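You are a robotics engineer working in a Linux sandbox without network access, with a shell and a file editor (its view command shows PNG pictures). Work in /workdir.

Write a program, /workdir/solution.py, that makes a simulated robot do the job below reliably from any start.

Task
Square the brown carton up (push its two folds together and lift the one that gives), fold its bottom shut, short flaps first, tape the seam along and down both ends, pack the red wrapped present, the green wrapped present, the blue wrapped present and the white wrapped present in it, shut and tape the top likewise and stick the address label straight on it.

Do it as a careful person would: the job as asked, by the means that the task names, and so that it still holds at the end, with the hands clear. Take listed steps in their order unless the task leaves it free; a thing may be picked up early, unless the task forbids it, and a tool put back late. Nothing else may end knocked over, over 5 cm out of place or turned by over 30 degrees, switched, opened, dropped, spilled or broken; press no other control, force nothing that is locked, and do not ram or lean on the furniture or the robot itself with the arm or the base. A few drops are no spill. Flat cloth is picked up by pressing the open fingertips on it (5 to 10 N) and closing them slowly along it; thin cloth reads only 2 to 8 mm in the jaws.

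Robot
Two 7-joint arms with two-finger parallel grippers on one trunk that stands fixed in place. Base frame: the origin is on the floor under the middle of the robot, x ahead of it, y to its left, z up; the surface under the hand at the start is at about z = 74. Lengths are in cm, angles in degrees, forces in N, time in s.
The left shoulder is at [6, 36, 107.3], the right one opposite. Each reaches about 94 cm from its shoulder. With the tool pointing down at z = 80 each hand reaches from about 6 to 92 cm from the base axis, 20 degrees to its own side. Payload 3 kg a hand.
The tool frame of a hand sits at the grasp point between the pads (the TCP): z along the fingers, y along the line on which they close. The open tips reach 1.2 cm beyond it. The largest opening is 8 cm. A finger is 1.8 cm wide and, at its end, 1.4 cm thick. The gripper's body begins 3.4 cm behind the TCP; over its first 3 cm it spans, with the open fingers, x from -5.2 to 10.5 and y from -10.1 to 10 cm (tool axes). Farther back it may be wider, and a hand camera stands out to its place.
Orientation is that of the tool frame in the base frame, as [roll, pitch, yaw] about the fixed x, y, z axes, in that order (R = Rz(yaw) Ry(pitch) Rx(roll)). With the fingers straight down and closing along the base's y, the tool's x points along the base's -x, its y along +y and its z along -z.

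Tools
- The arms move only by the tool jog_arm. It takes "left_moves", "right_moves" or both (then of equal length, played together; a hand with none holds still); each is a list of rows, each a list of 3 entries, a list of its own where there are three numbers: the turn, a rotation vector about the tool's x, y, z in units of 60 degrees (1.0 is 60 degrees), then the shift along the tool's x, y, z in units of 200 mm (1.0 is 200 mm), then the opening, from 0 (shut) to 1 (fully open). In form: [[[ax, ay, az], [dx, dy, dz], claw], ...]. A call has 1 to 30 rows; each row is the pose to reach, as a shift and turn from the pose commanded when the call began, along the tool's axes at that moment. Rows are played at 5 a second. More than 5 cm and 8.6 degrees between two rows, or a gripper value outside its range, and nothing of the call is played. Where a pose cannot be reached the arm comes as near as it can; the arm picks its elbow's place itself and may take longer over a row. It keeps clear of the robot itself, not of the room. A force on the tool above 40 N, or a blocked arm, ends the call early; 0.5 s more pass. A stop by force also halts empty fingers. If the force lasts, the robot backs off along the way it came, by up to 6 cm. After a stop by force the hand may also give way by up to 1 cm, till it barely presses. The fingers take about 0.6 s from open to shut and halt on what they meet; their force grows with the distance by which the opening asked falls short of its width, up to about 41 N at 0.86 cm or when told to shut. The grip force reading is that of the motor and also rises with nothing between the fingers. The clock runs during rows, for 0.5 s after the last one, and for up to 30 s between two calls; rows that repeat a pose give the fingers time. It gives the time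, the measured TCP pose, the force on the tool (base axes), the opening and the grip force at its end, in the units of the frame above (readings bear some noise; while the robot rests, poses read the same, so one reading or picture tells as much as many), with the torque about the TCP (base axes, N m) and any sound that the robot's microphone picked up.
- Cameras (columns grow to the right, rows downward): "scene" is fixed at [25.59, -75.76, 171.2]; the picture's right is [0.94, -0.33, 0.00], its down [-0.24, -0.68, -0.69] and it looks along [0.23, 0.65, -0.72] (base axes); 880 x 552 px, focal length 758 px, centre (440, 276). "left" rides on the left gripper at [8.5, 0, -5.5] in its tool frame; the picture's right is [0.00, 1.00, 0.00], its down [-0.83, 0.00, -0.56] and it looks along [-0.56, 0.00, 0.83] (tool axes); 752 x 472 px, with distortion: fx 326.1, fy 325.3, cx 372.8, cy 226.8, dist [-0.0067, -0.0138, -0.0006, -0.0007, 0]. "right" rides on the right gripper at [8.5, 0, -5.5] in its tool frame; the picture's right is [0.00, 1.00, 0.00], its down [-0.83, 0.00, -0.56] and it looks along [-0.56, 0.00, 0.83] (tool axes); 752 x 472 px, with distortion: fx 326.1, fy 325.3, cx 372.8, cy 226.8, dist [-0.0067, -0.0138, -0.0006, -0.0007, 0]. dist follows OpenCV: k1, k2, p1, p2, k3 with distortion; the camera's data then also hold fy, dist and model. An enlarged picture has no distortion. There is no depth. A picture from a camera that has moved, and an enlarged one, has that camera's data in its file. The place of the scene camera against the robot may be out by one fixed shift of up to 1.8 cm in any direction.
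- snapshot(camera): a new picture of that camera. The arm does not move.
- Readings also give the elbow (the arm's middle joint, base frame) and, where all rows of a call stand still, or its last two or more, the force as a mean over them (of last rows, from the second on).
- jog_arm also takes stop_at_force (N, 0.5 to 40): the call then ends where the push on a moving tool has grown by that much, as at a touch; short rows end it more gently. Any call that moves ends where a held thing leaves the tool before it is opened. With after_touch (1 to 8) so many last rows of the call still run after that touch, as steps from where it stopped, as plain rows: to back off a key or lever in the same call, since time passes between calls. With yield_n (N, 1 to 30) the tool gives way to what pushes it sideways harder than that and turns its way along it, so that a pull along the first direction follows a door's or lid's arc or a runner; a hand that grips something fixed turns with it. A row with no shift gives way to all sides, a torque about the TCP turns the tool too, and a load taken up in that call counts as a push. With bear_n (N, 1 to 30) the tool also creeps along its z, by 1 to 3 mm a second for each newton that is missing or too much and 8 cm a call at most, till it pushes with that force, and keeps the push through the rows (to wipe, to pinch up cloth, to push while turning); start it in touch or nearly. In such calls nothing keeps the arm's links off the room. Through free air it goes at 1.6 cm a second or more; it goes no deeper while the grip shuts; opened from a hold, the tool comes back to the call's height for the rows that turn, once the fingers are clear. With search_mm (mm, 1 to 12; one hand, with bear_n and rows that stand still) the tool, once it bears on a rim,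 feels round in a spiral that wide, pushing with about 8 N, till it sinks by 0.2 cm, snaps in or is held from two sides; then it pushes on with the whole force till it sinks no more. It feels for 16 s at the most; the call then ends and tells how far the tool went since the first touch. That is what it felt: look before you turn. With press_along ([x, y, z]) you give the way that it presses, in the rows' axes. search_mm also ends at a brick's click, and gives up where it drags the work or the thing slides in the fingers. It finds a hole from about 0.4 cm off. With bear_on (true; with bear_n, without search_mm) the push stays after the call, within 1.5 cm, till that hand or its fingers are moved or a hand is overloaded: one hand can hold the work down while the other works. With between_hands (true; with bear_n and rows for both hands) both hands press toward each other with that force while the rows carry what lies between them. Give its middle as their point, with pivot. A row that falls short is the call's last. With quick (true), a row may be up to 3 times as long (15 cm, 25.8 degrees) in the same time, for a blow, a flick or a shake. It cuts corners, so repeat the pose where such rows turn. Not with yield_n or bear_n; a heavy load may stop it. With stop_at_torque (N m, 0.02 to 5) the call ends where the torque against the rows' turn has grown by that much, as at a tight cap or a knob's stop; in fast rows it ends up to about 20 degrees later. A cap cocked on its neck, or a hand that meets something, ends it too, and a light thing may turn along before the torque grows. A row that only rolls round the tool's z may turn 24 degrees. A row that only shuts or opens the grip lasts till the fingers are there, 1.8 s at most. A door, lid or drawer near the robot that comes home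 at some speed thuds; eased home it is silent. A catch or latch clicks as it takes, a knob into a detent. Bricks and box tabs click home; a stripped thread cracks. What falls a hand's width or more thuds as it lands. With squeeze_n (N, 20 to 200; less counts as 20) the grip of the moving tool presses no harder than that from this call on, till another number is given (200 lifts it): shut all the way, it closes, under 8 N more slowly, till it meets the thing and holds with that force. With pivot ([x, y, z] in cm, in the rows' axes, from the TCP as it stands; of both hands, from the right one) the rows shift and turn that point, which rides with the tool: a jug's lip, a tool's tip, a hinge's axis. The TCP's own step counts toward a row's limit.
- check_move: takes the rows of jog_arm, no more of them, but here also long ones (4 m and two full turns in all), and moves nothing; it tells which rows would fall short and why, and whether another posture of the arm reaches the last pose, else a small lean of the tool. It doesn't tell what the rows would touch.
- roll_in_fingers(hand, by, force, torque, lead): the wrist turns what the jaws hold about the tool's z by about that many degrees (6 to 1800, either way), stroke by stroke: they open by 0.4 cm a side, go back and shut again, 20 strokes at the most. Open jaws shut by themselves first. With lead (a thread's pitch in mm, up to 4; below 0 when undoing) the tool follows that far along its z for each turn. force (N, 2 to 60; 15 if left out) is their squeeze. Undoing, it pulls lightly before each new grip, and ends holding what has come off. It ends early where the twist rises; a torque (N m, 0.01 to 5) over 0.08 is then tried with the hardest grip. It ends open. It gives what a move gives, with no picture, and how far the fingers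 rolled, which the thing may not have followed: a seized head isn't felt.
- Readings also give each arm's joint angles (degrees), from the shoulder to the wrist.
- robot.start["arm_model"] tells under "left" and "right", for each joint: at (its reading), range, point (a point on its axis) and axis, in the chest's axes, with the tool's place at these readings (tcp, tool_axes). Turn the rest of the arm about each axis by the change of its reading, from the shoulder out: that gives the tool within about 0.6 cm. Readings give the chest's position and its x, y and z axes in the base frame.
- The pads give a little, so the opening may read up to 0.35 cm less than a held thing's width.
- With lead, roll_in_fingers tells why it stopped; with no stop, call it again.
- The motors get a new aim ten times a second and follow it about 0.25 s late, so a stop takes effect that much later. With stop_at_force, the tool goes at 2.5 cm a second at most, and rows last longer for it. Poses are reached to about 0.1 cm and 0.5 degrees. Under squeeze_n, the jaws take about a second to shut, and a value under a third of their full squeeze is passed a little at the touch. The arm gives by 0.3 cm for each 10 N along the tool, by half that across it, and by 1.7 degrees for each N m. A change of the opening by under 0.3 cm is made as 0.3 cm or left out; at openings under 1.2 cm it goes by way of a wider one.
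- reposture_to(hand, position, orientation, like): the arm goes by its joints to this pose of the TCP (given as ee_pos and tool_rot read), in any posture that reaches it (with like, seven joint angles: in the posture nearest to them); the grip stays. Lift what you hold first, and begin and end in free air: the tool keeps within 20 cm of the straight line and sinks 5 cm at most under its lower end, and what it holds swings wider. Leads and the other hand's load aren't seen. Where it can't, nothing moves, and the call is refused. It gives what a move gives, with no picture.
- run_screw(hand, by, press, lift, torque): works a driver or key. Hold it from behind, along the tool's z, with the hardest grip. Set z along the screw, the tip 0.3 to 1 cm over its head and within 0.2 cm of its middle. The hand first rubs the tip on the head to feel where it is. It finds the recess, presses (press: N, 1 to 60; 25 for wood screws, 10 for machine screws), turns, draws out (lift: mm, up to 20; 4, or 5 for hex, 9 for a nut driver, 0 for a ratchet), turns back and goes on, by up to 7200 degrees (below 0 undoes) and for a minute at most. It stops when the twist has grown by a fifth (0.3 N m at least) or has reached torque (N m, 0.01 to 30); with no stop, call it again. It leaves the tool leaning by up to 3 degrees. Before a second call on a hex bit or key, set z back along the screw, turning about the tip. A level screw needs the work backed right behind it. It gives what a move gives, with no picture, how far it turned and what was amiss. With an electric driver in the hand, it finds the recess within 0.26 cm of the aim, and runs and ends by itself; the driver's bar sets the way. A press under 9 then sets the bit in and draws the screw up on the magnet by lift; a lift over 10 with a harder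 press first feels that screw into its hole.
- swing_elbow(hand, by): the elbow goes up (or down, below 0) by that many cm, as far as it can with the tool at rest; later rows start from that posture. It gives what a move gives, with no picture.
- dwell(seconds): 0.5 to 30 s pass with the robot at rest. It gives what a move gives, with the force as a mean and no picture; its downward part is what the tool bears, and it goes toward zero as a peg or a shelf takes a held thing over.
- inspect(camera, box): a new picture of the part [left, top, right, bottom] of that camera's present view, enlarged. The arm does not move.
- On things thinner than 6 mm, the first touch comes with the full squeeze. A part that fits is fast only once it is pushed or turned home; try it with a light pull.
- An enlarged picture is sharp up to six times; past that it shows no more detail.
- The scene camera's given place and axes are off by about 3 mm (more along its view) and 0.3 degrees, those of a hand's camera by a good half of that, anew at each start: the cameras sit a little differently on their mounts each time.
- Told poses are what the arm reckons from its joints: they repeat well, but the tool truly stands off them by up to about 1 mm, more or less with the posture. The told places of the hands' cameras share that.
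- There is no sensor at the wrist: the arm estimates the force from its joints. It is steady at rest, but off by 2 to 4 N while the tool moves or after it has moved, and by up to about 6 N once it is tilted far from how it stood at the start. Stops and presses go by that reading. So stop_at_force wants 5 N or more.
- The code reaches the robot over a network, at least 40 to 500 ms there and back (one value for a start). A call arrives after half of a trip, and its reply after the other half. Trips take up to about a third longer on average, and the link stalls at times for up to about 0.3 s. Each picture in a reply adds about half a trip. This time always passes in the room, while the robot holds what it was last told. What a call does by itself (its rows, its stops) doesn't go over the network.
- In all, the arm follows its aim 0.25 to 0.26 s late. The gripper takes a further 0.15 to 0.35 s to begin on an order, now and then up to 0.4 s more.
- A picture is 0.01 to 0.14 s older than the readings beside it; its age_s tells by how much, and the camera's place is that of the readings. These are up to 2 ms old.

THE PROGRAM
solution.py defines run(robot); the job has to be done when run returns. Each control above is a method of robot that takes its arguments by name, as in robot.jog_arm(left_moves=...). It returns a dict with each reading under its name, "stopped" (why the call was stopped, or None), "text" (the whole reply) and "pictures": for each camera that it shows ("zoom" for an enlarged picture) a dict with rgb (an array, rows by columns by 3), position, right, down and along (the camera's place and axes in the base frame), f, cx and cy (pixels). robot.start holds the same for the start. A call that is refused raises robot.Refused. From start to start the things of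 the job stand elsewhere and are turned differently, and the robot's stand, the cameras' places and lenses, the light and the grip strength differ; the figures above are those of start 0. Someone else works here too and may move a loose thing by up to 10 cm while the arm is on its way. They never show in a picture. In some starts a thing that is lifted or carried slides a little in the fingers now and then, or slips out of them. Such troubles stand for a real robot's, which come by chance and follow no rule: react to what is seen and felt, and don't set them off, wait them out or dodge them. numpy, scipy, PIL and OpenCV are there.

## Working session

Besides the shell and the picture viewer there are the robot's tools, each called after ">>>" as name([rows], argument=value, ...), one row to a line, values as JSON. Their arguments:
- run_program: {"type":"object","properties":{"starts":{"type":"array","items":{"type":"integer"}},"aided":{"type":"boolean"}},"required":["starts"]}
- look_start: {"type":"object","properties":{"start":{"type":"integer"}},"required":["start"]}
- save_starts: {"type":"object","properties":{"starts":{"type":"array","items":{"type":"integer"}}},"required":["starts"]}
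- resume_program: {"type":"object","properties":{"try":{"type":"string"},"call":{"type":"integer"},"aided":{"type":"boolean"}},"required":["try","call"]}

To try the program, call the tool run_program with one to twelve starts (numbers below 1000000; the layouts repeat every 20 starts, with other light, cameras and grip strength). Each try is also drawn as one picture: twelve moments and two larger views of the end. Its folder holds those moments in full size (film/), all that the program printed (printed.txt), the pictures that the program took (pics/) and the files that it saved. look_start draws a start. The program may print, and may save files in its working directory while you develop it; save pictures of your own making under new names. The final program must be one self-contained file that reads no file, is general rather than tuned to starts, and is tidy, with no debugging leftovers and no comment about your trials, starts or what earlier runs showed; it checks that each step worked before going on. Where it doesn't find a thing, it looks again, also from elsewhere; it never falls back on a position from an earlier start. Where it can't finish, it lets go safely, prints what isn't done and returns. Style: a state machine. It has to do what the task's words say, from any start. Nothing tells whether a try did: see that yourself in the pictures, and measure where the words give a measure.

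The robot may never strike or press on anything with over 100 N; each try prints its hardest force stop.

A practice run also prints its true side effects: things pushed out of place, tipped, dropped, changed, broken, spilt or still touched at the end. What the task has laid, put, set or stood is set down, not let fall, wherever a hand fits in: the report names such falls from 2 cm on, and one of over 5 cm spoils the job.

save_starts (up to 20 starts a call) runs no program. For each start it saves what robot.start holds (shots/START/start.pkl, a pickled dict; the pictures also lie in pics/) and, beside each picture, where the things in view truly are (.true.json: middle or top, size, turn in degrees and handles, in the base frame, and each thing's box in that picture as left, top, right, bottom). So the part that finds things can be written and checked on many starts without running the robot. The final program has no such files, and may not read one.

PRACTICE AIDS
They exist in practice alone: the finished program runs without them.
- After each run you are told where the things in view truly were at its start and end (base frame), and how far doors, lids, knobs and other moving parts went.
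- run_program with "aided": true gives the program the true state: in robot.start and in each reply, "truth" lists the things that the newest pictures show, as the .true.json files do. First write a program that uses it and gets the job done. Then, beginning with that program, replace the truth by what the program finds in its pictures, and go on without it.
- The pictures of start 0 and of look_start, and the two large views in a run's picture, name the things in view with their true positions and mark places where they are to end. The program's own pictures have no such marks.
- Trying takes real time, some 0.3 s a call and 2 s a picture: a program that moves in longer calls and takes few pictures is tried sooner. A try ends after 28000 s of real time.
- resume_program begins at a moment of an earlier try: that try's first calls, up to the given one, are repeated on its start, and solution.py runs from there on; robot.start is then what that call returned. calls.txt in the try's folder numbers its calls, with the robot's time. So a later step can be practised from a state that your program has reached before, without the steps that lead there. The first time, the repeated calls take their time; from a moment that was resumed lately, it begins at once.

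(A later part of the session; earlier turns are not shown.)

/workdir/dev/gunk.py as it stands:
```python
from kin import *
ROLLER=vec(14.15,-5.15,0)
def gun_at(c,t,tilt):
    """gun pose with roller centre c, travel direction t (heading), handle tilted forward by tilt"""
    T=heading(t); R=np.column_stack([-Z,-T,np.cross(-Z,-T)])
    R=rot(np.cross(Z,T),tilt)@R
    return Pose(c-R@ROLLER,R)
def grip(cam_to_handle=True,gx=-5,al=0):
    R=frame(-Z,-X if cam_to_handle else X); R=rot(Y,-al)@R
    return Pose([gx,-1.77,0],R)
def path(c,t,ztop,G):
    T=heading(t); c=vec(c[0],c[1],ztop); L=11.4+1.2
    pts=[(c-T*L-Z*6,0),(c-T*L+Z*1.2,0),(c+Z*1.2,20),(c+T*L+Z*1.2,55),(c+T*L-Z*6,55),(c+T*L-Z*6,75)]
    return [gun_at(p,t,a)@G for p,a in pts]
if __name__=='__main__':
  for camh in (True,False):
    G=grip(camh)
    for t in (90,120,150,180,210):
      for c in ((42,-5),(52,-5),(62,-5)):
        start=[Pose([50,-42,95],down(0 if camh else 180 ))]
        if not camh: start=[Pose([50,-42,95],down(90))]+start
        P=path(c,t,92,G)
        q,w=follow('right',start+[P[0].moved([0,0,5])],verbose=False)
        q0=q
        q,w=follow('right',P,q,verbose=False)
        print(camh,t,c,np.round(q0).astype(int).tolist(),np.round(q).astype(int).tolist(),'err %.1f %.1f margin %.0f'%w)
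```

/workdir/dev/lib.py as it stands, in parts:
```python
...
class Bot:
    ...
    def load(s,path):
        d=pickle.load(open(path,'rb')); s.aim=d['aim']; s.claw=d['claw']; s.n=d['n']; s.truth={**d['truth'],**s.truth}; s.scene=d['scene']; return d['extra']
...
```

```bash
cd /workdir && cat dev/job.py && cat solution.py
```

```text
from lib import *
TABLE=74.0
TIP=vec(0,0,1.2)
def tool(tip,R,point=TIP): return Pose(np.asarray(tip,float)-R@point,R)
def carton_truth(b,cam='left'):
    b.snap(cam); b.show(); T=b.truth
    f,k=vec(*T['brown carton']['centre']),vec(*T['brown carton back wall']['centre'])
    return (f+k)/2,T['brown carton']['yaw']
def stand_up(b,hinge,yaw,centre,H):
    """hinge: middle of the upper bottom flap's crease; yaw: direction bottom -> top"""
    F=Pose(hinge,rot(Z,yaw))
    R=rot(Y,-62)@down(-90)
    b.go(left=(F@Pose([-12,0,12],rot(Y,-40)@down(-90)),5))
    b.go(left=[F@Pose([-11.5,0,0.5],R),F@Pose([-5.3,0,0],R)],step=2)
    b.go(left=[(F@Pose([-5.3,0,z],R),c) for z,c in ((0.3,3),(0.8,1.5),(1.5,0),(1.5,0),(1.5,0),(1.5,0))])
    b.snap('left'); b.show('pinched')
    hold=Pose([-5,7.7,0],down(0))
    at=lambda z,a: Pose([centre[0],centre[1],z],rot(Z,a))@Pose([7.7,5.1,0],down(-90))@Pose([-7.6,0,0])
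    top=Pose(vec(centre[0],centre[1],105)+rot(Z,yaw)@vec(7.2,-2.6,0),rot(Z,yaw)@down(-90))
    b.go(left=[F@Pose([-5.3,0,9],R),F@Pose([-1,0,16],rot(Y,-40)@down(-90)),top],step=2,turn=5)
    b.snap('left'); b.show('hanging')
    c=vec(centre[0],centre[1],0)
    turn=H+90-yaw
    b.go(left=[top.turned(Z,a,c) for a in np.linspace(0,turn,16)[1:]])
    P=b.aim['left']; P=Pose([P.p[0],P.p[1],97.0],P.R)
    b.go(left=[P.moved([0,0,2])],step=2); b.go(left=P,step=0.5)
    b.snap('left'); b.show('down')
def short_pose(K,end,s,z,T=35,D=3.8):
    """closed fingertips s inward of the short crease at this end, z above it"""
    R=rot(Y,end*T)@down(-90)
    return (K@tool([end*(11.0-s),7.5-D,z],R),0)
def short_arc(K,end,a,r=4.5,T=35):
    t=np.radians(a); m=vec(np.cos(t),-np.sin(t)); e=1.4*vec(np.cos(np.radians(T)),np.sin(np.radians(T)))
    corner=r*vec(np.sin(t),np.cos(t))-0.4*m
    c=corner-e*np.clip(m@e*3,-1,1)
    return short_pose(K,end,*c,T=T)
def fold_short(b,K):
    """K: carton frame at the height of the short creases"""
    def both(f,*a,**k): return b.go(**{h:[f(K,e,*x) for x in a] for h,e in (('left',1),('right',-1))},**k)
    both(short_pose,(-4,12)); both(short_pose,(-3.5,4),step=2); b.snap('right'); b.show('start')
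    both(short_arc,*[(a,) for a in np.linspace(0,45,9)]); b.snap('right'); b.show('45')
    both(short_arc,*[(a,) for a in np.linspace(45,90,9)[1:]],(100,4.3),(110,4.1),(120,4.0),step=0.6); b.snap('right'); b.show('120')
    both(short_arc,(90,),(60,),(40,),step=1.0); both(short_pose,(0,12))
def pinch_turn(b,K,K2,hand='right',side=-1):
    """K, K2: carton frames at the height of the short creases; pinches the long flap at y=side*7.7"""
    G=Pose([0,side*7.7,5.9],down(0) if hand=='right' else down(180))
    b.go(**{hand:[(K@G.moved([0,0,8]),4),(K@G,4)]},step=3); b.grip(hand,0)
    up=vec(0,0,0.6)
    b.go(**{hand:[(K.toward(K2,f)@G).moved(up) for f in np.linspace(0,1,13)]})
    b.go(**{hand:K2@G}); b.grip(hand,4); b.go(**{hand:K2@G.moved([0,0,8])})
def long_pose(K,side,s,z,T=45,u=0):
    R=rot(X,-side*T)@down(-90*side)
    return (K@tool([u,side*(7.5-s),z+0.35],R),0)
def long_arc(K,side,a,r=4.5,T=45):
    t=np.radians(a); m=vec(np.cos(t),-np.sin(t)); e=0.9*vec(np.cos(np.radians(T)),np.sin(np.radians(T)))
    corner=r*vec(np.sin(t),np.cos(t))-0.4*m
    return long_pose(K,side,*(corner-e*np.clip(m@e*3,-1,1)),T=T)
def edge_pose(K,side,a,r,T=25): return long_pose(K,side,r*np.sin(np.radians(a))-0.5,r*np.cos(np.radians(a))-0.14,T)
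def start_long(b,K,h,side):
    b.go(**{h:edge_pose(K,side,0,6.8)},step=0.3,stop_at_force=8)
    r=(K.inv()@b.aim[h]@TIP)[2]-0.21; log('r',r)
    b.go(**{h:[edge_pose(K,side,a,r-0.4) for a in np.linspace(0,30,10)]+[long_arc(K,side,a,r,T) for a,r,T in zip(np.linspace(35,65,8),np.linspace(6.8,6.4,8),np.linspace(27,55,8))]})
def fold_long(b,K):
    press=lambda z: (K@tool([0,4,z],down(-90)),8)
    b.go(left=press(11),right=edge_pose(K,-1,0,11)); b.go(left=press(6),right=edge_pose(K,-1,0,8.5))
    b.go(left=press(0.3),step=0.8)
    start_long(b,K,'right',-1); b.snap('left'); b.show('first')
    b.go(left=[press(11),edge_pose(K,1,0,11),edge_pose(K,1,0,8.5)],right=[long_arc(K,-1,65,6.4,55)]+[long_arc(K,-1,a,6.2,55) for a in (75,85)])
    start_long(b,K,'left',1); b.snap('left'); b.show('second')
    b.go(left=[long_arc(K,1,a,6.2,55) for a in (70,75,80,85,88,90)],right=[long_arc(K,-1,a,6.2,55) for a in (85,85,85,85,88,90)]); b.snap('left'); b.show('both')
    b.go(left=[long_arc(K,1,a,6.2,55) for a in (75,60,40)]+[long_pose(K,1,0,11)],right=[long_arc(K,-1,a,6.2,55) for a in (75,60,40)]+[long_pose(K,-1,0,11)],step=1.5)
    b.snap('left'); b.show('rest')
from gunk import gun_at, grip as gun_grip
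def hold_pose(K,x,z,T=20,c=5): return (K@tool([x,0,z],rot(Y,-T)@down(0),vec(0.9,0,1.2)),c)
def squeeze_pose(C,side,tilt,gap,c=8):
    """C: frame on the turning axis, turning with the carton; fingertips gap outside the long wall"""
    R=rot(X,-side*(90-tilt))@down(-90*side)
    return (C@tool([0,side*(7.9+gap),0.9*(1-np.clip(tilt/5,-1,1))*0-0.0],R,TIP)).moved(C.R@vec(0,side*0.9*abs(np.sin(np.radians(tilt))),0)),c
def flip(b,centre,H,top=91.9,zg=85.2,T=15,g0=-0.8):
    C=lambda z,a: Pose([centre[0],centre[1],z],rot(Z,H)@rot(Y,a))
    def both(*a,**k): return b.go(**{h:[squeeze_pose(C(z,t),s,T*np.cos(np.radians(t)),g) for z,t,g in a] for h,s in (('left',1),('right',-1))},**k)
    both((zg+14,0,4)); both((zg,0,2),step=3); both((zg,0,0.3),(zg,0,g0),step=0.4)
    both((92.5,0,g0),step=1.5)
    both(*[(92.5,a,g0) for a in np.linspace(0,90,16)[1:]]); b.snap('left'); b.show('90')
    both(*[(92.5,a,g0) for a in np.linspace(90,180,16)[1:]]); b.snap('left'); b.show('180')
    zf=TABLE+top-zg
    both((zf+1.5,180,g0),step=1.2); both((zf-0.1,180,g0),step=0.3); both((zf,180,2),step=0.5); both((zf+4,180,4),(zf+22,180,8))
    both(*[(zf+22,a,8) for a in (150,120,90)])
def splay_pose(K,side,a,r=6,T=10):
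    t=np.radians(a); m=vec(np.cos(t),-np.sin(t)); e=0.9*vec(np.cos(np.radians(T)),np.sin(np.radians(T)))
    corner=r*vec(np.sin(t),np.cos(t))
    return long_pose(K,side,*(corner+e*np.clip(m@e*3,-1,1)),T=T)
def splay_long(b,K):
    def both(f,*a,**k): return b.go(**{h:[f(K,e,*x) for x in a] for h,e in (('left',1),('right',-1))},**k)
    both(long_pose,(2,11,15)); both(long_pose,(2,5.5,15),step=2)
    both(splay_pose,*[(a,) for a in np.linspace(0,-60,11)]); b.snap('left'); b.show('60')
    both(splay_pose,*[(a,) for a in np.linspace(-60,-125,11)[1:]]); b.snap('left'); b.show('125')
    both(splay_pose,(-100,),(-75,),(-50,),step=1.5); both(long_pose,(-5,14,10)); b.snap('left'); b.show('rest')
def lean(yaw,phi):
    d=-heading(yaw); t=np.radians(phi)
    return frame(-Z*np.cos(t)+d*np.sin(t),d)
PLAN=[('7.0',-0.0,15,1.6,-1.3,74.4,1.0),('5.0',0,20,-1.0,3.6,74.4,0.7),('6.6',0,0,1.4,-3.6,77.8,0.5),('5.6',0,10,-1.0,3.6,78.2,0.5)]
def pack(b,K):
    K=Pose([K.p[0],K.p[1],0],K.R)
    for key,_,phi,off,y,floor,drop in PLAN:
        t=[v for k,v in b.truth.items() if k.startswith('wrapped present['+key)][0]
        L,W,Hh=t['size']; c=vec(*t['centre']); yaw=wrap(t['yaw']+90,180)-90
        G=Pose(c-heading(yaw)*off+Z*(Hh/2-0.6),lean(yaw,phi))
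        b.go(left=[(G.moved([0,0,22]),W+1.8)]); b.go(left=[G.moved([0,0,3])]); b.go(left=G,step=0.7)
        b.grip('left',0,squeeze_n=20); b.go(left=[G.moved([0,0,3]),G.moved([0,0,22])])
        P=K@Pose([0,y+off,floor+Hh-0.6+drop],lean(-90,phi))
        b.go(left=[Pose([P.p[0],P.p[1],99],P.R)]); b.go(left=Pose([P.p[0],P.p[1],90],P.R),step=2.5); b.go(left=P,step=1.0)
        b.watch(K.p+Z*85,16,'in')
        b.grip('left',W+1.2)
        if key=='7.0':
            at=lambda y,z,f,c: (K@Pose([0,y,z],lean(-90,f)),c)
            b.go(left=[at(0.3,80,15,W+1.2),at(3.8,80,24,2),at(3.8,78.2,24,2),at(0.8,78.2,16,2),at(1.5,79,17,2)],step=0.7)
        b.go(left=Pose([b.aim['left'].p[0],b.aim['left'].p[1],99],b.aim['left'].R),step=2.5)
        b.snap('left'); log([(v['size'][0],np.round(K.inv()@vec(*v['centre']),1).tolist(),v['yaw'],v['tilt']) for k,v in b.truth.items() if 'wrapped' in k]); b.show()
def unsplay(b,K,to=30):
    def both(f,*a,**k): return b.go(**{h:[f(K,e,*x) for x in a] for h,e in (('left',1),('right',-1))},**k)
    both(long_pose,(-10,14,15)); both(long_pose,(-9,1.5,30),step=2.5)
    both(long_arc,*[(a,7.0,35) for a in np.linspace(-75,0,10)]); b.snap('left'); b.show('0')
    for top in (10,30,50):
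        both(long_arc,*[(a,6.5,35) for a in np.linspace(0,top,6)]); b.snap('left'); b.show(f'{top}')
        both(long_pose,(-7,7,35),step=1.5); b.snap('left'); b.show('rest')
def hold_down(b,K,x=-8):
    """K at the short creases"""
    at=lambda a: hold_pose(K,x,0.35+6.2*np.cos(np.radians(a))+0.2,c=2*(7.7-6.2*np.sin(np.radians(a))))
    b.go(left=hold_pose(K,x,10,c=7.2)); b.go(left=at(35),step=1.5)
    b.go(left=[at(a) for a in np.linspace(35,90,12)[1:]]+[hold_pose(K,x,0.35,c=3)]); b.snap('left'); b.show('held')
def tape(b,K,W):
    """K at the top surface"""
    G=gun_grip(True,-5); P=W@G
    b.go(right=[(P.moved([0,0,12]),6)]); b.go(right=(P,6),step=1.5); b.grip('right',0,squeeze_n=200)
    b.go(right=P.moved([0,0,28]),step=3)
    gun=lambda x,z,tilt: K@gun_at(vec(x,0,z),180,tilt)@G
    def where(): log('   roller',np.round(K.inv()@(b.pose['right']@G.inv()@vec(14.15,-5.15,0)),2))
    b.go(right=[gun(14.5,8,0).moved([-3,-16,0]),gun(14.5,8,0)]); b.go(right=gun(14,-5,0),step=2); where()
    b.go(right=gun(11.9,-5,0),step=0.3); where()
    b.go(right=gun(11.9,-0.3,0),step=0.5); where()
    b.go(right=[gun(11.3+0.65*np.cos(a),0.75*np.sin(a),0) for a in np.radians([15,30,45,60,75,90])]+[gun(2,0.75,0)],step=0.6); where()
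    b.go(left=b.aim['left'].moved([0,0,6]),step=1)
    b.go(left=[look_pose(K@vec(5,22,16),K@vec(0,0,0),-Z)])
    b.go(right=[gun(x,0.75,t) for x,t in ((-2,10),(-6,20),(-9,30),(-11.4,40))],step=0.7); where()
    b.snap('left'); b.show()
    hold=lambda z: (K@tool([5,4.5,z],rot(X,-25)@down(-90),vec(0.9,0,1.2)),5)
    b.go(left=[hold(6),hold(1)]); b.go(left=hold(-0.5),step=0.3)
    b.go(right=[gun(-11.4-0.8*np.cos(a),0.8*np.sin(a),t) for a,t in zip(np.radians([75,60,45,30,15,0]),np.linspace(42,52,6))]+[gun(-11.9,-1,52),gun(-11.9,-5,52)],step=0.5); where()
    b.go(right=[gun(-11.9,-5,t) for t in (48,44,40,36)]); where()
    b.go(right=[gun(-12.3,-5,30),gun(-18,-5,30)],step=1); b.go(right=gun(-18,8,30).moved([3,-18,0]),step=2)
    b.go(left=hold(10))
    b.go(right=P.moved([0,0,25])); b.go(right=P.moved([0,0,2]),step=3); b.go(right=P,step=0.5); b.grip('right',6); b.go(right=P.moved([0,0,22]))
def normal(b,l,r):
    b.repose('left',l,[0,10,20,115,0,55,15+np.degrees(np.arctan2(-l.R[1,0],-l.R[0,0]))]); b.repose('right',r,[0,10,0,115,0,55,np.degrees(np.arctan2(r.R[1,0],-r.R[0,0]))])
def nudge(b,K,angles=(-3,)):
    def both(f,*a,**k): return b.go(**{h:[f(K,e,*x) for x in a] for h,e in (('left',1),('right',-1))},**k)
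    both(long_pose,(-5,12,25),(2.8,12,15)); both(long_pose,(2.8,6,12),step=2)
    for a in angles:
        both(splay_pose,(a,),step=0.5); both(long_pose,(2.8,6,12)); b.snap('left'); b.show(f'nudge {a}')
    both(long_pose,(2.8,12,15))
def flap_point(a,r):
    """(inward, up) from the long crease to the outer face of a flap at angle a, r along it"""
    t=np.radians(a); return r*vec(np.sin(t),np.cos(t))+0.2*vec(-np.cos(t),np.sin(t))
def rim_pose(K,a,dz,T=20,u=6.5,r=7.5):
    s,z=flap_point(a,r)
    return (K@tool([u,-7.7+s,0.35+z+dz],rot(X,T)@down(90)),0)
def sweep_pose(K,a,dz=0,out=0,x=-6,r=6.0):
    s,z=flap_point(a,r); c=float(np.interp(a,[0,50,90],[8,7,4.5]))
    return (K@tool([x,7.7-s-c/2+out,0.35+z+dz],rot(Y,-15)@down(0),vec(0.9,0,1.2)),c)
def fold_long2(b,K):
    press=lambda z: (K@tool([0,4.3,z],down(-90)),8)
    b.go(left=press(11),right=rim_pose(K,0,4)); b.go(left=press(6),right=rim_pose(K,0,1))
    b.go(left=press(-0.3),step=0.8)
    b.go(right=rim_pose(K,0,-0.5),step=0.3)
    b.go(right=[rim_pose(K,a,-0.5,20+a/3) for a in np.linspace(0,32,9)[1:]]); b.snap('left'); b.show('first')
    b.go(left=press(11),step=2.5)
    b.go(left=[sweep_pose(K,0,6,2.5)])
    b.go(right=[rim_pose(K,a,-0.4,30) for a in np.linspace(32,80,11)[1:]]+[rim_pose(K,80,0.2,40),rim_pose(K,85,0.2,40,r=6),rim_pose(K,90,0.3,40,r=5),rim_pose(K,90,-0.1,40,r=5)],step=0.7); b.snap('left'); b.show('anchored')
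    b.go(left=sweep_pose(K,0,0,2.5),step=2)
    b.go(left=[sweep_pose(K,a) for a in np.linspace(0,90,19)]+[sweep_pose(K,90,-0.4)],step=0.8); b.snap('left'); b.show('second')
    b.go(right=[rim_pose(K,90,3,40,r=5),rim_pose(K,90,12,20,r=0)],step=2)
import sys; sys.path.insert(0,'/workdir/dev')
from job import *
def run(robot):
    b=begin(robot); e=b.load('/workdir/runs/038_start10/state_w.pkl'); K=e['K']
    F=Pose([69.7,19.5,81.5],rot(Z,0))
    at=lambda x,z,p,c: (F@tool([x,0,z],rot(Y,p-90)@down(-90)),c)
    b.go(left=[Pose([58,20,100],down(-60)),at(0,10,50,4.5)],right=[Pose([60,-30,105],down(0)),look_pose(vec(72,-8,92),vec(73,19,88),-Z)])
    b.go(left=[at(0.5,3,50,4.5),at(0.7,0,50,4.5),at(1.3,0,50,4.5)],step=1)
    def see(t):
        p=b.snap('right'); import cam
        uv=cam.project(p,b.aim['left'].p+vec(4,0,0)); b.zoom('right',[uv[0]-120,uv[1]-75,uv[0]+120,uv[1]+75]); log(t,b.truth['address label'],b.truth.get('label feeder'))
    see('open'); b.grip('left',0); see('shut')
    b.go(left=at(1.5,2.5,45,0),step=0.5); see('2.5')
    b.go(left=at(2.5,6,40,0),step=0.5); see('6')
    b.go(left=at(3,12,40,0),step=0.8); see('12')
    b.go(left=at(1,15,20,0),step=0.8); see('15'); b.save('x',K=K)
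```

```bash
cd /workdir && cat dev/gunk.py dev/cam.py dev/kin.py tools/lg.sh tools/p.sh tools/montage.py; for r in 005 007 008 009; do echo "=== $r"; cat runs/${r}_start10/solution.py; done; ls runs shots shots/0 shots/0/pics start0/pics
```

```text
from kin import *
ROLLER=vec(14.15,-5.15,0)
def gun_at(c,t,tilt):
    """gun pose with roller centre c, travel direction t (heading), handle tilted forward by tilt"""
    T=heading(t); R=np.column_stack([-Z,-T,np.cross(-Z,-T)])
    R=rot(np.cross(Z,T),tilt)@R
    return Pose(c-R@ROLLER,R)
def grip(cam_to_handle=True,gx=-5,al=0):
    R=frame(-Z,-X if cam_to_handle else X); R=rot(Y,-al)@R
    return Pose([gx,-1.77,0],R)
def path(c,t,ztop,G):
    T=heading(t); c=vec(c[0],c[1],ztop); L=11.4+1.2
    pts=[(c-T*L-Z*6,0),(c-T*L+Z*1.2,0),(c+Z*1.2,20),(c+T*L+Z*1.2,55),(c+T*L-Z*6,55),(c+T*L-Z*6,75)]
    return [gun_at(p,t,a)@G for p,a in pts]
if __name__=='__main__':
  for camh in (True,False):
    G=grip(camh)
    for t in (90,120,150,180,210):
      for c in ((42,-5),(52,-5),(62,-5)):
        start=[Pose([50,-42,95],down(0 if camh else 180 ))]
        if not camh: start=[Pose([50,-42,95],down(90))]+start
        P=path(c,t,92,G)
        q,w=follow('right',start+[P[0].moved([0,0,5])],verbose=False)
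        q0=q
        q,w=follow('right',P,q,verbose=False)
        print(camh,t,c,np.round(q0).astype(int).tolist(),np.round(q).astype(int).tolist(),'err %.1f %.1f margin %.0f'%w)
import numpy as np, json, cv2
from PIL import Image
def load(path):
    c=json.load(open(path.replace('.png','.json'))); c={k:(np.array(v) if isinstance(v,list) else v) for k,v in c.items()}
    c['rgb']=np.array(Image.open(path).convert('RGB')); return c
def KD(c): return np.array([[c['f'],0,c['cx']],[0,c.get('fy',c['f']),c['cy']],[0,0,1.]]), np.array(c.get('dist',np.zeros(5)),float)
def axes(c): return np.array([c['right'],c['down'],c['along']],float)
def project(c,P):
    P=np.asarray(P,float); q=(P.reshape(-1,3)-c['position'])@axes(c).T
    K,D=KD(c); x=q[:,0]/q[:,2]; y=q[:,1]/q[:,2]; r2=x*x+y*y; r2c=np.minimum(r2,2.5); k=1+D[0]*r2c+D[1]*r2c*r2c
    u=K[0,0]*(x*k+2*D[2]*x*y+D[3]*(r2+2*x*x))+K[0,2]; v=K[1,1]*(y*k+D[2]*(r2+2*y*y)+2*D[3]*x*y)+K[1,2]
    return np.stack([u,v],-1).reshape(P.shape[:-1]+(2,))
def rays(c,uv):
    K,D=KD(c); n=cv2.undistortPoints(np.asarray(uv,float).reshape(-1,1,2),K,D).reshape(-1,2)
    return np.c_[n,np.ones(len(n))]@axes(c)
def onplane(c,uv,p0,n=(0,0,1)):
    if np.isscalar(p0): p0=np.array([0,0,p0])
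    r=rays(c,uv); n=np.array(n,float); t=((p0-c['position'])@n)/(r@n); return c['position']+r*t[:,None]
def rectify(c,o,ex,ey,rx,ry,res=20):
    xs=np.arange(rx[0],rx[1],1/res); ys=np.arange(ry[1],ry[0],-1/res)
    G=np.asarray(o,float)+xs[None,:,None]*np.asarray(ex,float)+ys[:,None,None]*np.asarray(ey,float)
    uv=project(c,G).astype(np.float32); return cv2.remap(c['rgb'],uv[...,0],uv[...,1],cv2.INTER_CUBIC)
def grid(im,rx,ry,res,every=1,lab=2):
    im=im.copy(); ov=im.copy()
    for x in range(int(np.ceil(rx[0])),int(rx[1])+1):
        if x%every==0: u=int((x-rx[0])*res); cv2.line(ov,(u,0),(u,im.shape[0]),(0,255,255) if x%5==0 else (255,255,255),1)
    for y in range(int(np.ceil(ry[0])),int(ry[1])+1):
        if y%every==0: v=int((ry[1]-y)*res); cv2.line(ov,(0,v),(im.shape[1],v),(0,255,255) if y%5==0 else (255,255,255),1)
    im=cv2.addWeighted(im,.75,ov,.25,0)
    for x in range(int(np.ceil(rx[0])),int(rx[1])+1):
        if x%lab==0: cv2.putText(im,str(x),(int((x-rx[0])*res)+2,12),0,.4,(255,255,0),1)
    for y in range(int(np.ceil(ry[0])),int(ry[1])+1):
        if y%lab==0: cv2.putText(im,str(y),(2,int((ry[1]-y)*res)-2),0,.4,(255,255,0),1)
    return im
from lib import *
import pickle
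M=pickle.load(open('/workdir/shots/0/start.pkl','rb'))['arm_model']
CH=vec(0,0,107.28)
def rod(a,t):
    K=np.array([[0,-a[2],a[1]],[a[2],0,-a[0]],[-a[1],a[0],0]]); return np.eye(3)+np.sin(t)*K+(1-np.cos(t))*K@K
def fk(h,q):
    m=M[h]; R=np.eye(3); p=np.zeros(3); A=[];P=[]
    for i in range(7):
        a=unit(m['axis'][i]); c=np.array(m['point'][i]); A.append(R@a); P.append(R@c+p+CH)
        Q=rod(a,np.radians(q[i]-m['at'][i])); p=p+R@(c-Q@c); R=R@Q
    return Pose(R@np.array(m['tcp'])+p+CH,R@np.array(m['tool_axes']).T),np.array(A),np.array(P)
def ik(h,T,q,it=60,pull=0.0):
    q=np.array(q,float); lo,hi=np.array(M[h]['range']).T; mid=(lo+hi)/2; half=(hi-lo)/2
    for k in range(it):
        F,A,P=fk(h,q); e=np.r_[(T.p-F.p)/20,np.radians(rotvec(T.R@F.R.T))]
        if np.abs(e).max()<2e-4 and k>2: break
        J=np.vstack([np.cross(A,F.p-P).T/20,A.T])
        u=(q-mid)/half; w=1/(1+ 30*np.abs(u)**8); Jw=J*w
        Ji=Jw.T@np.linalg.inv(Jw@J.T+1e-4*np.eye(6))
        g=-0.05*np.sign(u)*np.abs(u)**7*(k<it-15)
        d=Ji@e+(np.eye(7)-Ji@J)@g; d*=min(1,0.25/max(np.abs(d).max(),1e-9))
        q=np.clip(q+np.degrees(d),lo,hi)
    F,_,P=fk(h,q); return q,F.gap(T),np.min(np.minimum(q-lo,hi-q)),P
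def follow(h,poses,q=None,verbose=True):
    q=np.array(M[h]['at']) if q is None else q; cur=fk(h,q)[0]; worst=(0,0,999)
    for T in poses:
        d,a=cur.gap(T); n=int(max(1,d/5,a/10)); w=[0,0,999]
        for k in range(1,n+1):
            q,g,m,P=ik(h,cur.toward(T,k/n),q); w=[max(w[0],g[0]),max(w[1],g[1]),min(w[2],m)]
        cur=T; worst=(max(worst[0],w[0]),max(worst[1],w[1]),min(worst[2],w[2]))
        if verbose: print(h[0],T,np.round(q).astype(int).tolist(),'err %.1f %.1f margin %.0f'%tuple(w),'elbow',P[3].round().tolist(),'wrist',P[5].round().tolist())
    return q,worst
#!/bin/bash
# short log of the newest run
cd /workdir; d=${RUN:-$(tools/last.sh)}
cat $d/log.txt | sed -E "s/ z\[[^]]*\] x\[[^]]*\]\)//; s/ M\[[^]]*\]//; s/, 'stops so far.*//; s/\{'stops so far.*//; s/\(the readings.*//; s/[a-z]+ [TB] -?[0-2]\.[0-9] \| //g; s/red tape gun [^|]*\| //; s/(back|right) wall [0-9.]* \| //g; s/brown carton/C/; s/, /,/g" | grep -v '^#.*t=[0-9.]* *$' | cut -c1-${W:-200} | sed -n "${1:-1,\$p}"
#!/bin/bash
# montage of last N pictures: p.sh N cols width [glob]
cd /workdir; d=${RUN:-$(tools/last.sh)}
python3 tools/montage.py view/m.png ${2:-3} ${3:-500} $(ls $d/pics/*${4}*.png | tail -${1:-6})
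import sys
from PIL import Image, ImageDraw
def montage(paths, out, cols=3, w=600, labels=None):
    ims=[Image.open(p).convert('RGB') if isinstance(p,str) else p for p in paths]
    ims=[i.resize((w,int(i.height*w/i.width)),Image.LANCZOS) for i in ims]
    h=max(i.height for i in ims)
    rows=(len(ims)+cols-1)//cols
    M=Image.new('RGB',(cols*w,rows*h))
    d=ImageDraw.Draw(M)
    for k,i in enumerate(ims):
        M.paste(i,((k%cols)*w,(k//cols)*h))
        l=labels[k] if labels else (paths[k][-30:] if isinstance(paths[k],str) else str(k))
        d.text(((k%cols)*w+3,(k//cols)*h+3),l,fill=(255,255,0))
    M.save(out)
if __name__=='__main__':
    montage(sys.argv[4:],sys.argv[1],int(sys.argv[2]),int(sys.argv[3]))
=== 005
import sys; sys.path.insert(0,'/workdir/dev')
from lib import *
def run(robot):
    b=begin(robot)
    x=61.5
    L=Pose([x,5+0.9+1.5,75.4],down(-90)); R=Pose([x,-32-0.9-1.5,75.4],down(90))
    b.go(left=(L.moved([0,0,10]),4),right=(R.moved([0,0,10]),4))
    b.go(left=L,right=R,step=2)
    b.go(left=L.moved([0,-1.4,0]),step=1)
    b.save('a')
    b.go(right=R.moved([0,3,0]),step=0.2,stop_at_force=8)
    b.watch([x,-13,80],25)
    P=b.aim['right']
    def at(th): return P.moved([0,15*(1-np.cos(np.radians(th))),15*np.sin(np.radians(th))])
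    for a0,a1 in ((0,8),(8,20),(20,35),(35,50)):
        b.go(right=[at(t) for t in np.linspace(a0,a1,6)[1:]])
        b.watch([x,-13,80],25,tag=str(a1))
    b.save('b')
    b.go(right=[at(t) for t in np.linspace(50,0,12)[1:]])
    b.watch([x,-13,80],25,tag='back')
=== 007
import sys; sys.path.insert(0,'/workdir/dev')
from lib import *
def run(robot):
    b=begin(robot); b.load('/workdir/runs/005_start10/state_a.pkl')
    x=61.5
    R=b.aim['right']
    b.go(right=R.moved([0,3,0]),step=0.2,stop_at_force=8)
    b.go(right=b.aim['right'].moved([0,0.6,0]),left=b.aim['left'].moved([0,-0.6,0]),step=0.2)
    b.save('a')
    P=b.aim['left']
    def at(th): return P.moved([0,-22*(1-np.cos(np.radians(th))),22*np.sin(np.radians(th))])
    for a0,a1 in ((0,3),(3,7),(7,14),(14,22),(22,35)):
        if b.go(left=[at(t) for t in np.linspace(a0,a1,6)[1:]]): break
        if a1==3: b.zoom('left',[276,270,476,400]); b.zoom('right',[276,270,476,400])
        b.snap('right'); b.show(str(a1))
    b.save('b')
=== 008
import sys; sys.path.insert(0,'/workdir/dev')
from lib import *
def run(robot):
    b=begin(robot); b.load('/workdir/runs/007_start10/state_b.pkl')
    x=61.5
    L0,R0=b.pose['left'],b.pose['right']
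    tip=vec(-0.9,0,0.5)
    A0,C0=L0@tip,R0@tip
    log(A0,C0)
    B=vec(x,-16.7,74.35)
    def AC(th,psi):
        a=np.radians(th-psi); p=np.radians(psi)
        return B+22*vec(0,np.cos(a),np.sin(a)), B+15*vec(0,-np.cos(p),np.sin(p))
    a,c=AC(37.5,0); dA=A0-a; dC=C0-c; log(dA,dC)
    def hands(th,psi,tilt):
        a,c=AC(th,psi)
        RL=rot(X,-tilt)@down(-90); RR=rot(X,tilt)@down(90)
        return Pose(a+dA-RL@tip,RL),Pose(c+dC-RR@tip,RR)
    def path(s0,s1,n=10):
        H=[hands(*(np.array(s0)+(np.array(s1)-np.array(s0))*f)) for f in np.linspace(0,1,n+1)[1:]]
        return b.go(left=[h[0] for h in H],right=[h[1] for h in H])
    S=[(37.5,0,0),(60,25,10),(90,40,20)]
    for s0,s1 in zip(S,S[1:]):
        path(s0,s1); b.watch([x,-13,85],30,tag=str(s1))
    b.save('c')
    S=[(90,40,20),(80,35,20),(70,25,20),(60,15,20)]
    for s0,s1 in zip(S,S[1:]):
        path(s0,s1,5); b.watch([x,-13,85],30,tag=str(s1))
=== 009
import sys; sys.path.insert(0,'/workdir/dev')
from lib import *
def run(robot):
    b=begin(robot); b.load('/workdir/runs/008_start10/state_c.pkl')
    x=61.5
    tip=vec(-0.9,0,0.5)
    B=vec(x,-16.7,74.35)
    def AC(th,psi):
        a=np.radians(th-psi); p=np.radians(psi)
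        return B+22*vec(0,np.cos(a),np.sin(a)), B+15*vec(0,-np.cos(p),np.sin(p))
    dA=vec(0.28,0.52,0.04); dC=vec(-0.02,-0.09,0.5)
    def hands(th,psi,tilt):
        a,c=AC(th,psi)
        RL=rot(X,-tilt)@down(-90); RR=rot(X,tilt)@down(90)
        return Pose(a+dA-RL@tip,RL),Pose(c+dC-RR@tip,RR)
    def path(s0,s1,n=10):
        H=[hands(*(np.array(s0)+(np.array(s1)-np.array(s0))*f)) for f in np.linspace(0,1,n+1)[1:]]
        return b.go(left=[h[0] for h in H],right=[h[1] for h in H])
    S=[(90,40,20),(115,60,32),(140,80,42),(125,68,36),(110,57,30),(95,45,25),(80,35,20),(60,15,20)]
    for s0,s1 in zip(S,S[1:]):
        path(s0,s1,6); b.snap('left'); b.show(str(s1))
    b.go(left=b.aim['left'].moved([0,6,6]),right=b.aim['right'].moved([0,-3,12]),step=1)
    b.go(left=Pose([45,15,110],down(-45)),right=Pose([40,-45,110],down(45)))
    b.snap('left'); b.show('free'); b.watch([x,-13,85],30,tag='free'); b.save('d')
runs:
002_start0
003_start10
004_start10
005_start10
006_start10
007_start10
008_start10
009_start10
010_start10
011_start10
012_start10
013_start10
014_start10
015_start10
016_start10
017_start10
018_start10
019_start10
020_start10
021_start10
022_start10
023_start10
024_start10
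025_start10
026_start10
027_start10
028_start10
029_start10
030_start10
031_start10
032_start10
033_start10
034_start10
035_start10
036_start10
037_start10
038_start10
039_start10

shots:
0
1
10
11
12
13
14
15
16
17
18
19
2
3
4
5
6
7
8
9

shots/0:
pics
start.pkl

shots/0/pics:
000_left.json
000_left.png
000_left.true.json
000_right.json
000_right.png
000_right.true.json
000_scene.json
000_scene.png
000_scene.true.json

start0/pics:
000_left.json
000_left.png
000_right.json
000_right.png
000_scene.json
000_scene.png
```

View /workdir/start0/pics/000_scene.png

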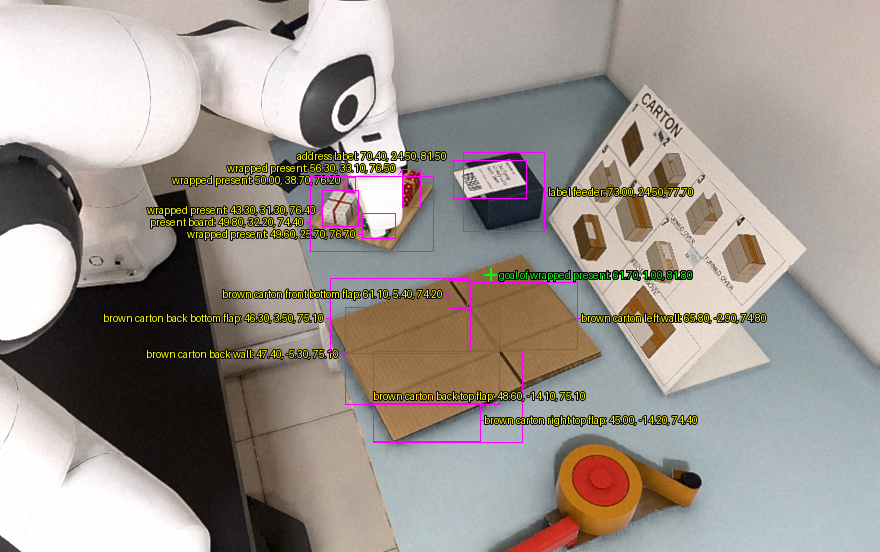

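```bash
cd /workdir && python3 tools/montage.py view/m.png 4 440 $(for i in $(seq 0 19); do echo shots/$i/pics/000_scene.png; done) && python3 - <<'E'
import json
for i in range(20):
    T={}
    for c in ('scene','left','right'):
        for t in json.load(open(f'shots/{i}/pics/000_{c}.true.json')):
            T[t['name']+(str(t['size'][0]) if 'present' in t['name'] else '')]=t
    def f(k):
        t=T.get(k)
        return '-' if t is None else '(%.0f,%.0f)%.0f'%(*t.get('centre',t.get('top'))[:2],t.get('yaw',0))
    print(i,' '.join(k.split()[-1][:6]+f(k) for k in sorted(T) if 'flap' not in k and 'wall' not in k and 'inside' not in k and 'wrapped' not in k))
print(sorted(T))
E
```

```text
Traceback (most recent call last):
  File "<stdin>", line 6, in <module>
TypeError: string indices must be integers, not 'str'
```

View /workdir/view/m.png

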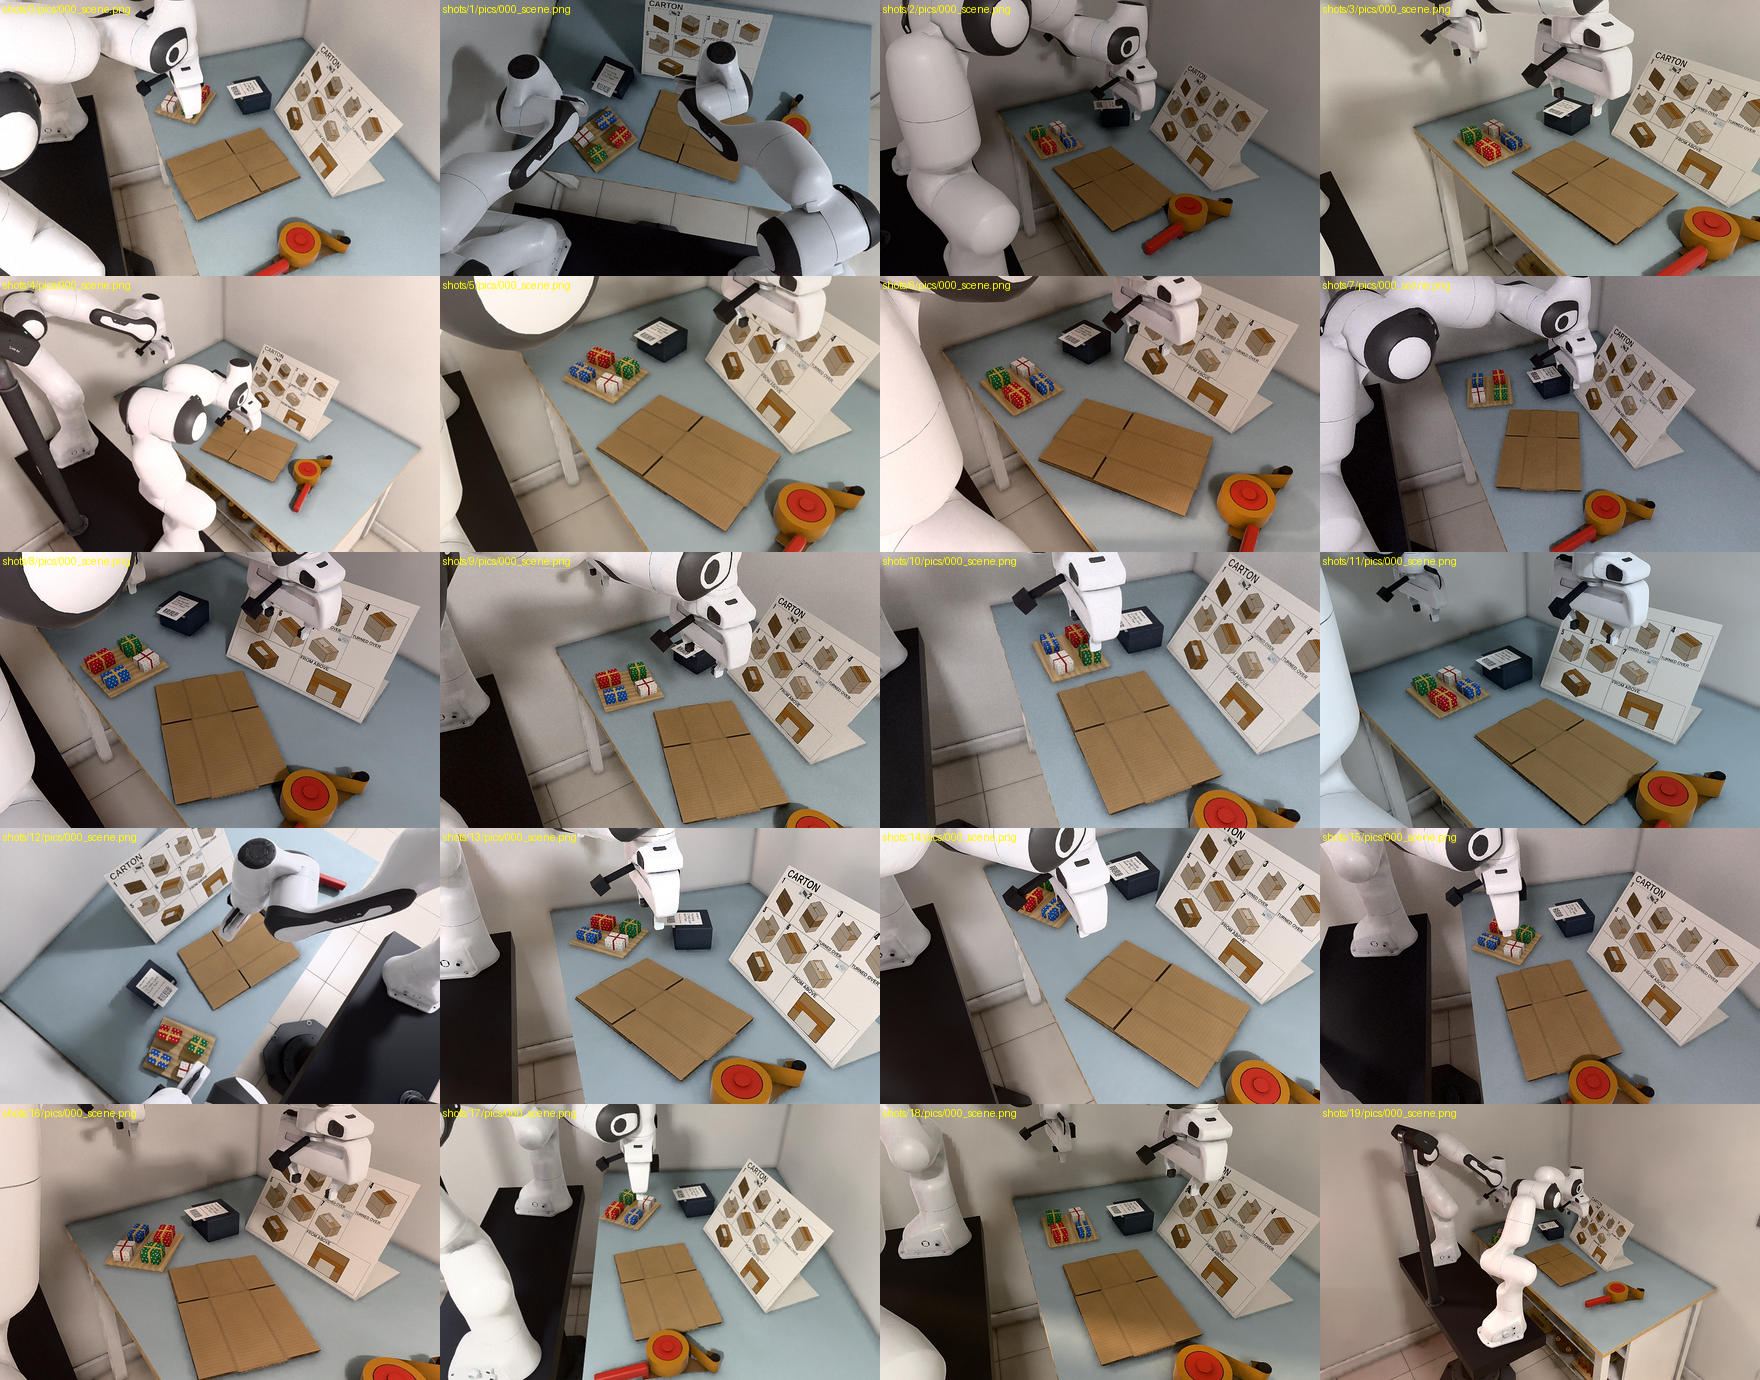

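```bash
cd /workdir && head -c 1200 shots/3/pics/000_scene.true.json; echo; cat tools/last.sh; ls tools dev; cat runs/039_start10/printed.txt | tail -30 | cut -c1-400
```

```text
{"time_s": 0.0, "things": [{"name": "brown carton", "centre": [68.6, 6.0, 74.2], "size": [22.0, 10.1, 0.4], "yaw": -87.0, "tilt": 0, "foot_top_z": [74.0, 74.3]}, {"name": "wrapped present", "centre": [55.0, 27.5, 76.5], "size": [7.0, 4.4, 3.4], "yaw": 93.0, "tilt": 0, "foot_top_z": [74.8, 78.2], "box": [310, 275, 363, 323]}, {"name": "brown carton inside", "top": [64.2, 5.8, 81.8], "size": [20.8, 13.8], "yaw": -87.0}, {"name": "wrapped present", "centre": [55.1, 37.5, 76.7], "size": [5.0, 5.0, 3.8], "yaw": 86.0, "tilt": 0, "foot_top_z": [74.8, 78.6], "box": [280, 250, 325, 293]}, {"name": "wrapped present", "centre": [63.4, 27.4, 76.2], "size": [6.6, 4.0, 2.8], "yaw": 88.0, "tilt": 0, "foot_top_z": [74.8, 77.6], "box": [360, 262, 405, 302]}, {"name": "wrapped present", "centre": [63.5, 37.4, 76.4], "size": [5.6, 4.6, 3.2], "yaw": 95.0, "tilt": 0, "foot_top_z": [74.8, 78.0], "box": [326, 238, 370, 275]}, {"name": "address label", "centre": [83.7, 26.4, 81.5], "size": [7.6, 11.4, 0.0], "yaw": -79.0, "tilt": 0, "foot_top_z": [81.4, 81.6], "box": [446, 199, 523, 236]}, {"name": "present board", "centre": [59.3, 32.4, 74.4], "size": [19.0, 17.0, 0.8], "yaw": 90.0, "tilt": 0, "foot_top_z
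#!/bin/bash
ls -d /workdir/runs/* | tail -1
dev:
__pycache__
cam.py
gunk.py
job.py
kin.py
lib.py

tools:
last.sh
lg.sh
montage.py
p.sh
v.sh
```

```bash
cd /workdir && python3 - <<'E'
import json
for i in range(20):
    T={}
    for c in ('scene','left','right'):
        for t in json.load(open(f'shots/{i}/pics/000_{c}.true.json'))['things']:
            T[t['name']+(str(t['size'][0]) if 'present' in t['name'] else '')]=t
    def f(k):
        t=T.get(k)
        return '-' if t is None else '(%.0f,%.0f)%.0f'%(*t.get('centre',t.get('top'))[:2],t.get('yaw',0))
    print(i,' '.join(k.split()[-1][:6]+f(k) for k in sorted(T) if 'flap' not in k and 'wall' not in k and 'inside' not in k and 'wrapped' not in k))
print(sorted(T))
E
ls runs/039_start10; cat runs/039_start10/calls.txt | tail -5
```

```text
0 label(70,24)-90 feeder(73,24)-90 board1(50,32)-132
1 label(64,26)-106 carton(53,-2)-99 board1(44,24)140
2 label(73,29)-113 carton(53,-2)-85 feeder(76,28)-113
3 label(84,26)-79 carton(69,6)-87 board1(59,32)90
4 label(74,22)-91 carton(57,-11)-75 board1(49,20)-12
5 label(71,26)-76 carton(53,-7)-71 leafle(88,-8)-98 board1(52,23)-66
6 label(65,25)-78 carton(48,-9)-63 feeder(68,26)-78
7 label(75,20)-90 carton(65,-3)-116 leafle(94,-8)-90 board1(55,27)-104
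8 label(66,24)-72 carton(52,-9)-114 leafle(82,-15)-77 feeder(68,25)-72 board1(43,18)3
9 label(78,20)-79 carton(63,-9)-108 board1(53,19)-9
10 label(75,20)-90 carton(62,-6)-90 board1(57,19)-86
11 label(67,20)-93 carton(57,-8)-91 feeder(69,20)-93 board1(51,25)90
12 label(70,20)-90 carton(60,-1)-111
13 label(67,27)-106 carton(48,5)-63
14 label(72,30)-88 carton(54,-6)-65 feeder(75,30)-88 board1(49,34)34
15 label(67,28)-85 carton(51,-1)-86 feeder(69,28)-85 board1(44,24)-39
16 label(66,26)-95 carton(55,-0)-108 leafle(87,-1)-88 board1(46,27)-135
17 label(60,29)-80 carton(45,-5)-79 feeder(62,29)-80 board1(37,28)60
18 label(65,24)-90 carton(52,-1)-90 leafle(84,-4)-90 feeder(68,24)-90 board1(46,29)88
19 label(67,21)-101 carton(55,-1)-91 leafle(84,-10)-99 feeder(70,21)-101 board1(42,30)128
['address label', 'brown carton', 'brown carton back top flap', 'brown carton back wall', 'brown carton front top flap', 'brown carton inside', 'brown carton left top flap', 'brown carton left wall', 'brown carton right wall', 'carton leaflet', 'label feeder', 'present board19.0', 'wrapped present5.0', 'wrapped present5.6', 'wrapped present6.6', 'wrapped present7.0']
calls.txt
film
film.png
log.txt
pics
printed.txt
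solution.py
state_x.pkl
356 593.8 s snapshot
357 594.0 s inspect
358 595.7 s jog_arm
359 595.9 s snapshot
360 596.1 s inspect
```

```bash
cd /workdir && grep -v '^ ' runs/039_start10/log.txt | cut -c1-260 | tail -14; tools/p.sh 3 3 580 zoom
```

```text
#342 t=579.4  {'stops so far': '1, the hardest at 60 N'}
#343 t=583.4  {'stops so far': '1, the hardest at 60 N'}
open {'name': 'address label', 'centre': [75.4, 19.5, 81.5], 'size': [7.6, 11.4, 0.0], 'yaw': -90.0, 'tilt': 0, 'foot_top_z': [81.4, 81.6]} {'name': 'label feeder', 'centre': [78.0, 19.5, 77.7], 'size': [12.0, 11.8, 7.5], 'yaw': -90.0, 'tilt': 0, 'foot_top_z':
#346 t=586.2 grip {'stops so far': '1, the hardest at 60 N'}
shut {'name': 'address label', 'centre': [75.5, 19.5, 82.2], 'size': [7.6, 11.4, 0.0], 'yaw': -90.0, 'tilt': 0, 'foot_top_z': [81.5, 82.8]} {'name': 'label feeder', 'centre': [78.0, 19.5, 77.7], 'size': [12.0, 11.8, 7.5], 'yaw': -90.0, 'tilt': 0, 'foot_top_z':
#349 t=588.4  {'stops so far': '1, the hardest at 60 N'}
2.5 {'name': 'address label', 'centre': [75.5, 19.6, 83.2], 'size': [7.6, 11.4, 0.0], 'yaw': -90.0, 'tilt': 10, 'foot_top_z': [81.5, 84.9]} {'name': 'label feeder', 'centre': [78.0, 19.5, 77.7], 'size': [12.0, 11.8, 7.5], 'yaw': -90.0, 'tilt': 0, 'foot_top_z':
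#352 t=591.0  {'stops so far': '1, the hardest at 60 N'}
6 {'name': 'address label', 'centre': [75.9, 19.5, 84.9], 'size': [7.6, 11.4, 0.0], 'yaw': -90.0, 'tilt': 38, 'foot_top_z': [81.5, 88.3]} {'name': 'label feeder', 'centre': [78.0, 19.5, 77.7], 'size': [12.0, 11.8, 7.5], 'yaw': -90.0, 'tilt': 0, 'foot_top_z': [
#355 t=593.7  {'stops so far': '1, the hardest at 60 N'}
12 {'name': 'address label', 'centre': [75.6, 19.5, 90.0], 'size': [7.6, 11.4, 0.0], 'yaw': -90.0, 'tilt': 51, 'foot_top_z': [85.8, 94.3]} {'name': 'label feeder', 'centre': [78.0, 19.5, 77.7], 'size': [12.0, 11.8, 7.5], 'yaw': -90.0, 'tilt': 0, 'foot_top_z': 
#358 t=595.7  {'stops so far': '1, the hardest at 60 N'}
15 {'name': 'address label', 'centre': [74.4, 19.5, 94.0], 'size': [7.6, 11.4, 0.0], 'yaw': -90.0, 'tilt': 35, 'foot_top_z': [91.1, 97.0]} {'name': 'label feeder', 'centre': [78.0, 19.5, 77.7], 'size': [12.0, 11.8, 7.5], 'yaw': -90.0, 'tilt': 0, 'foot_top_z': 
SAVED x call 360
```

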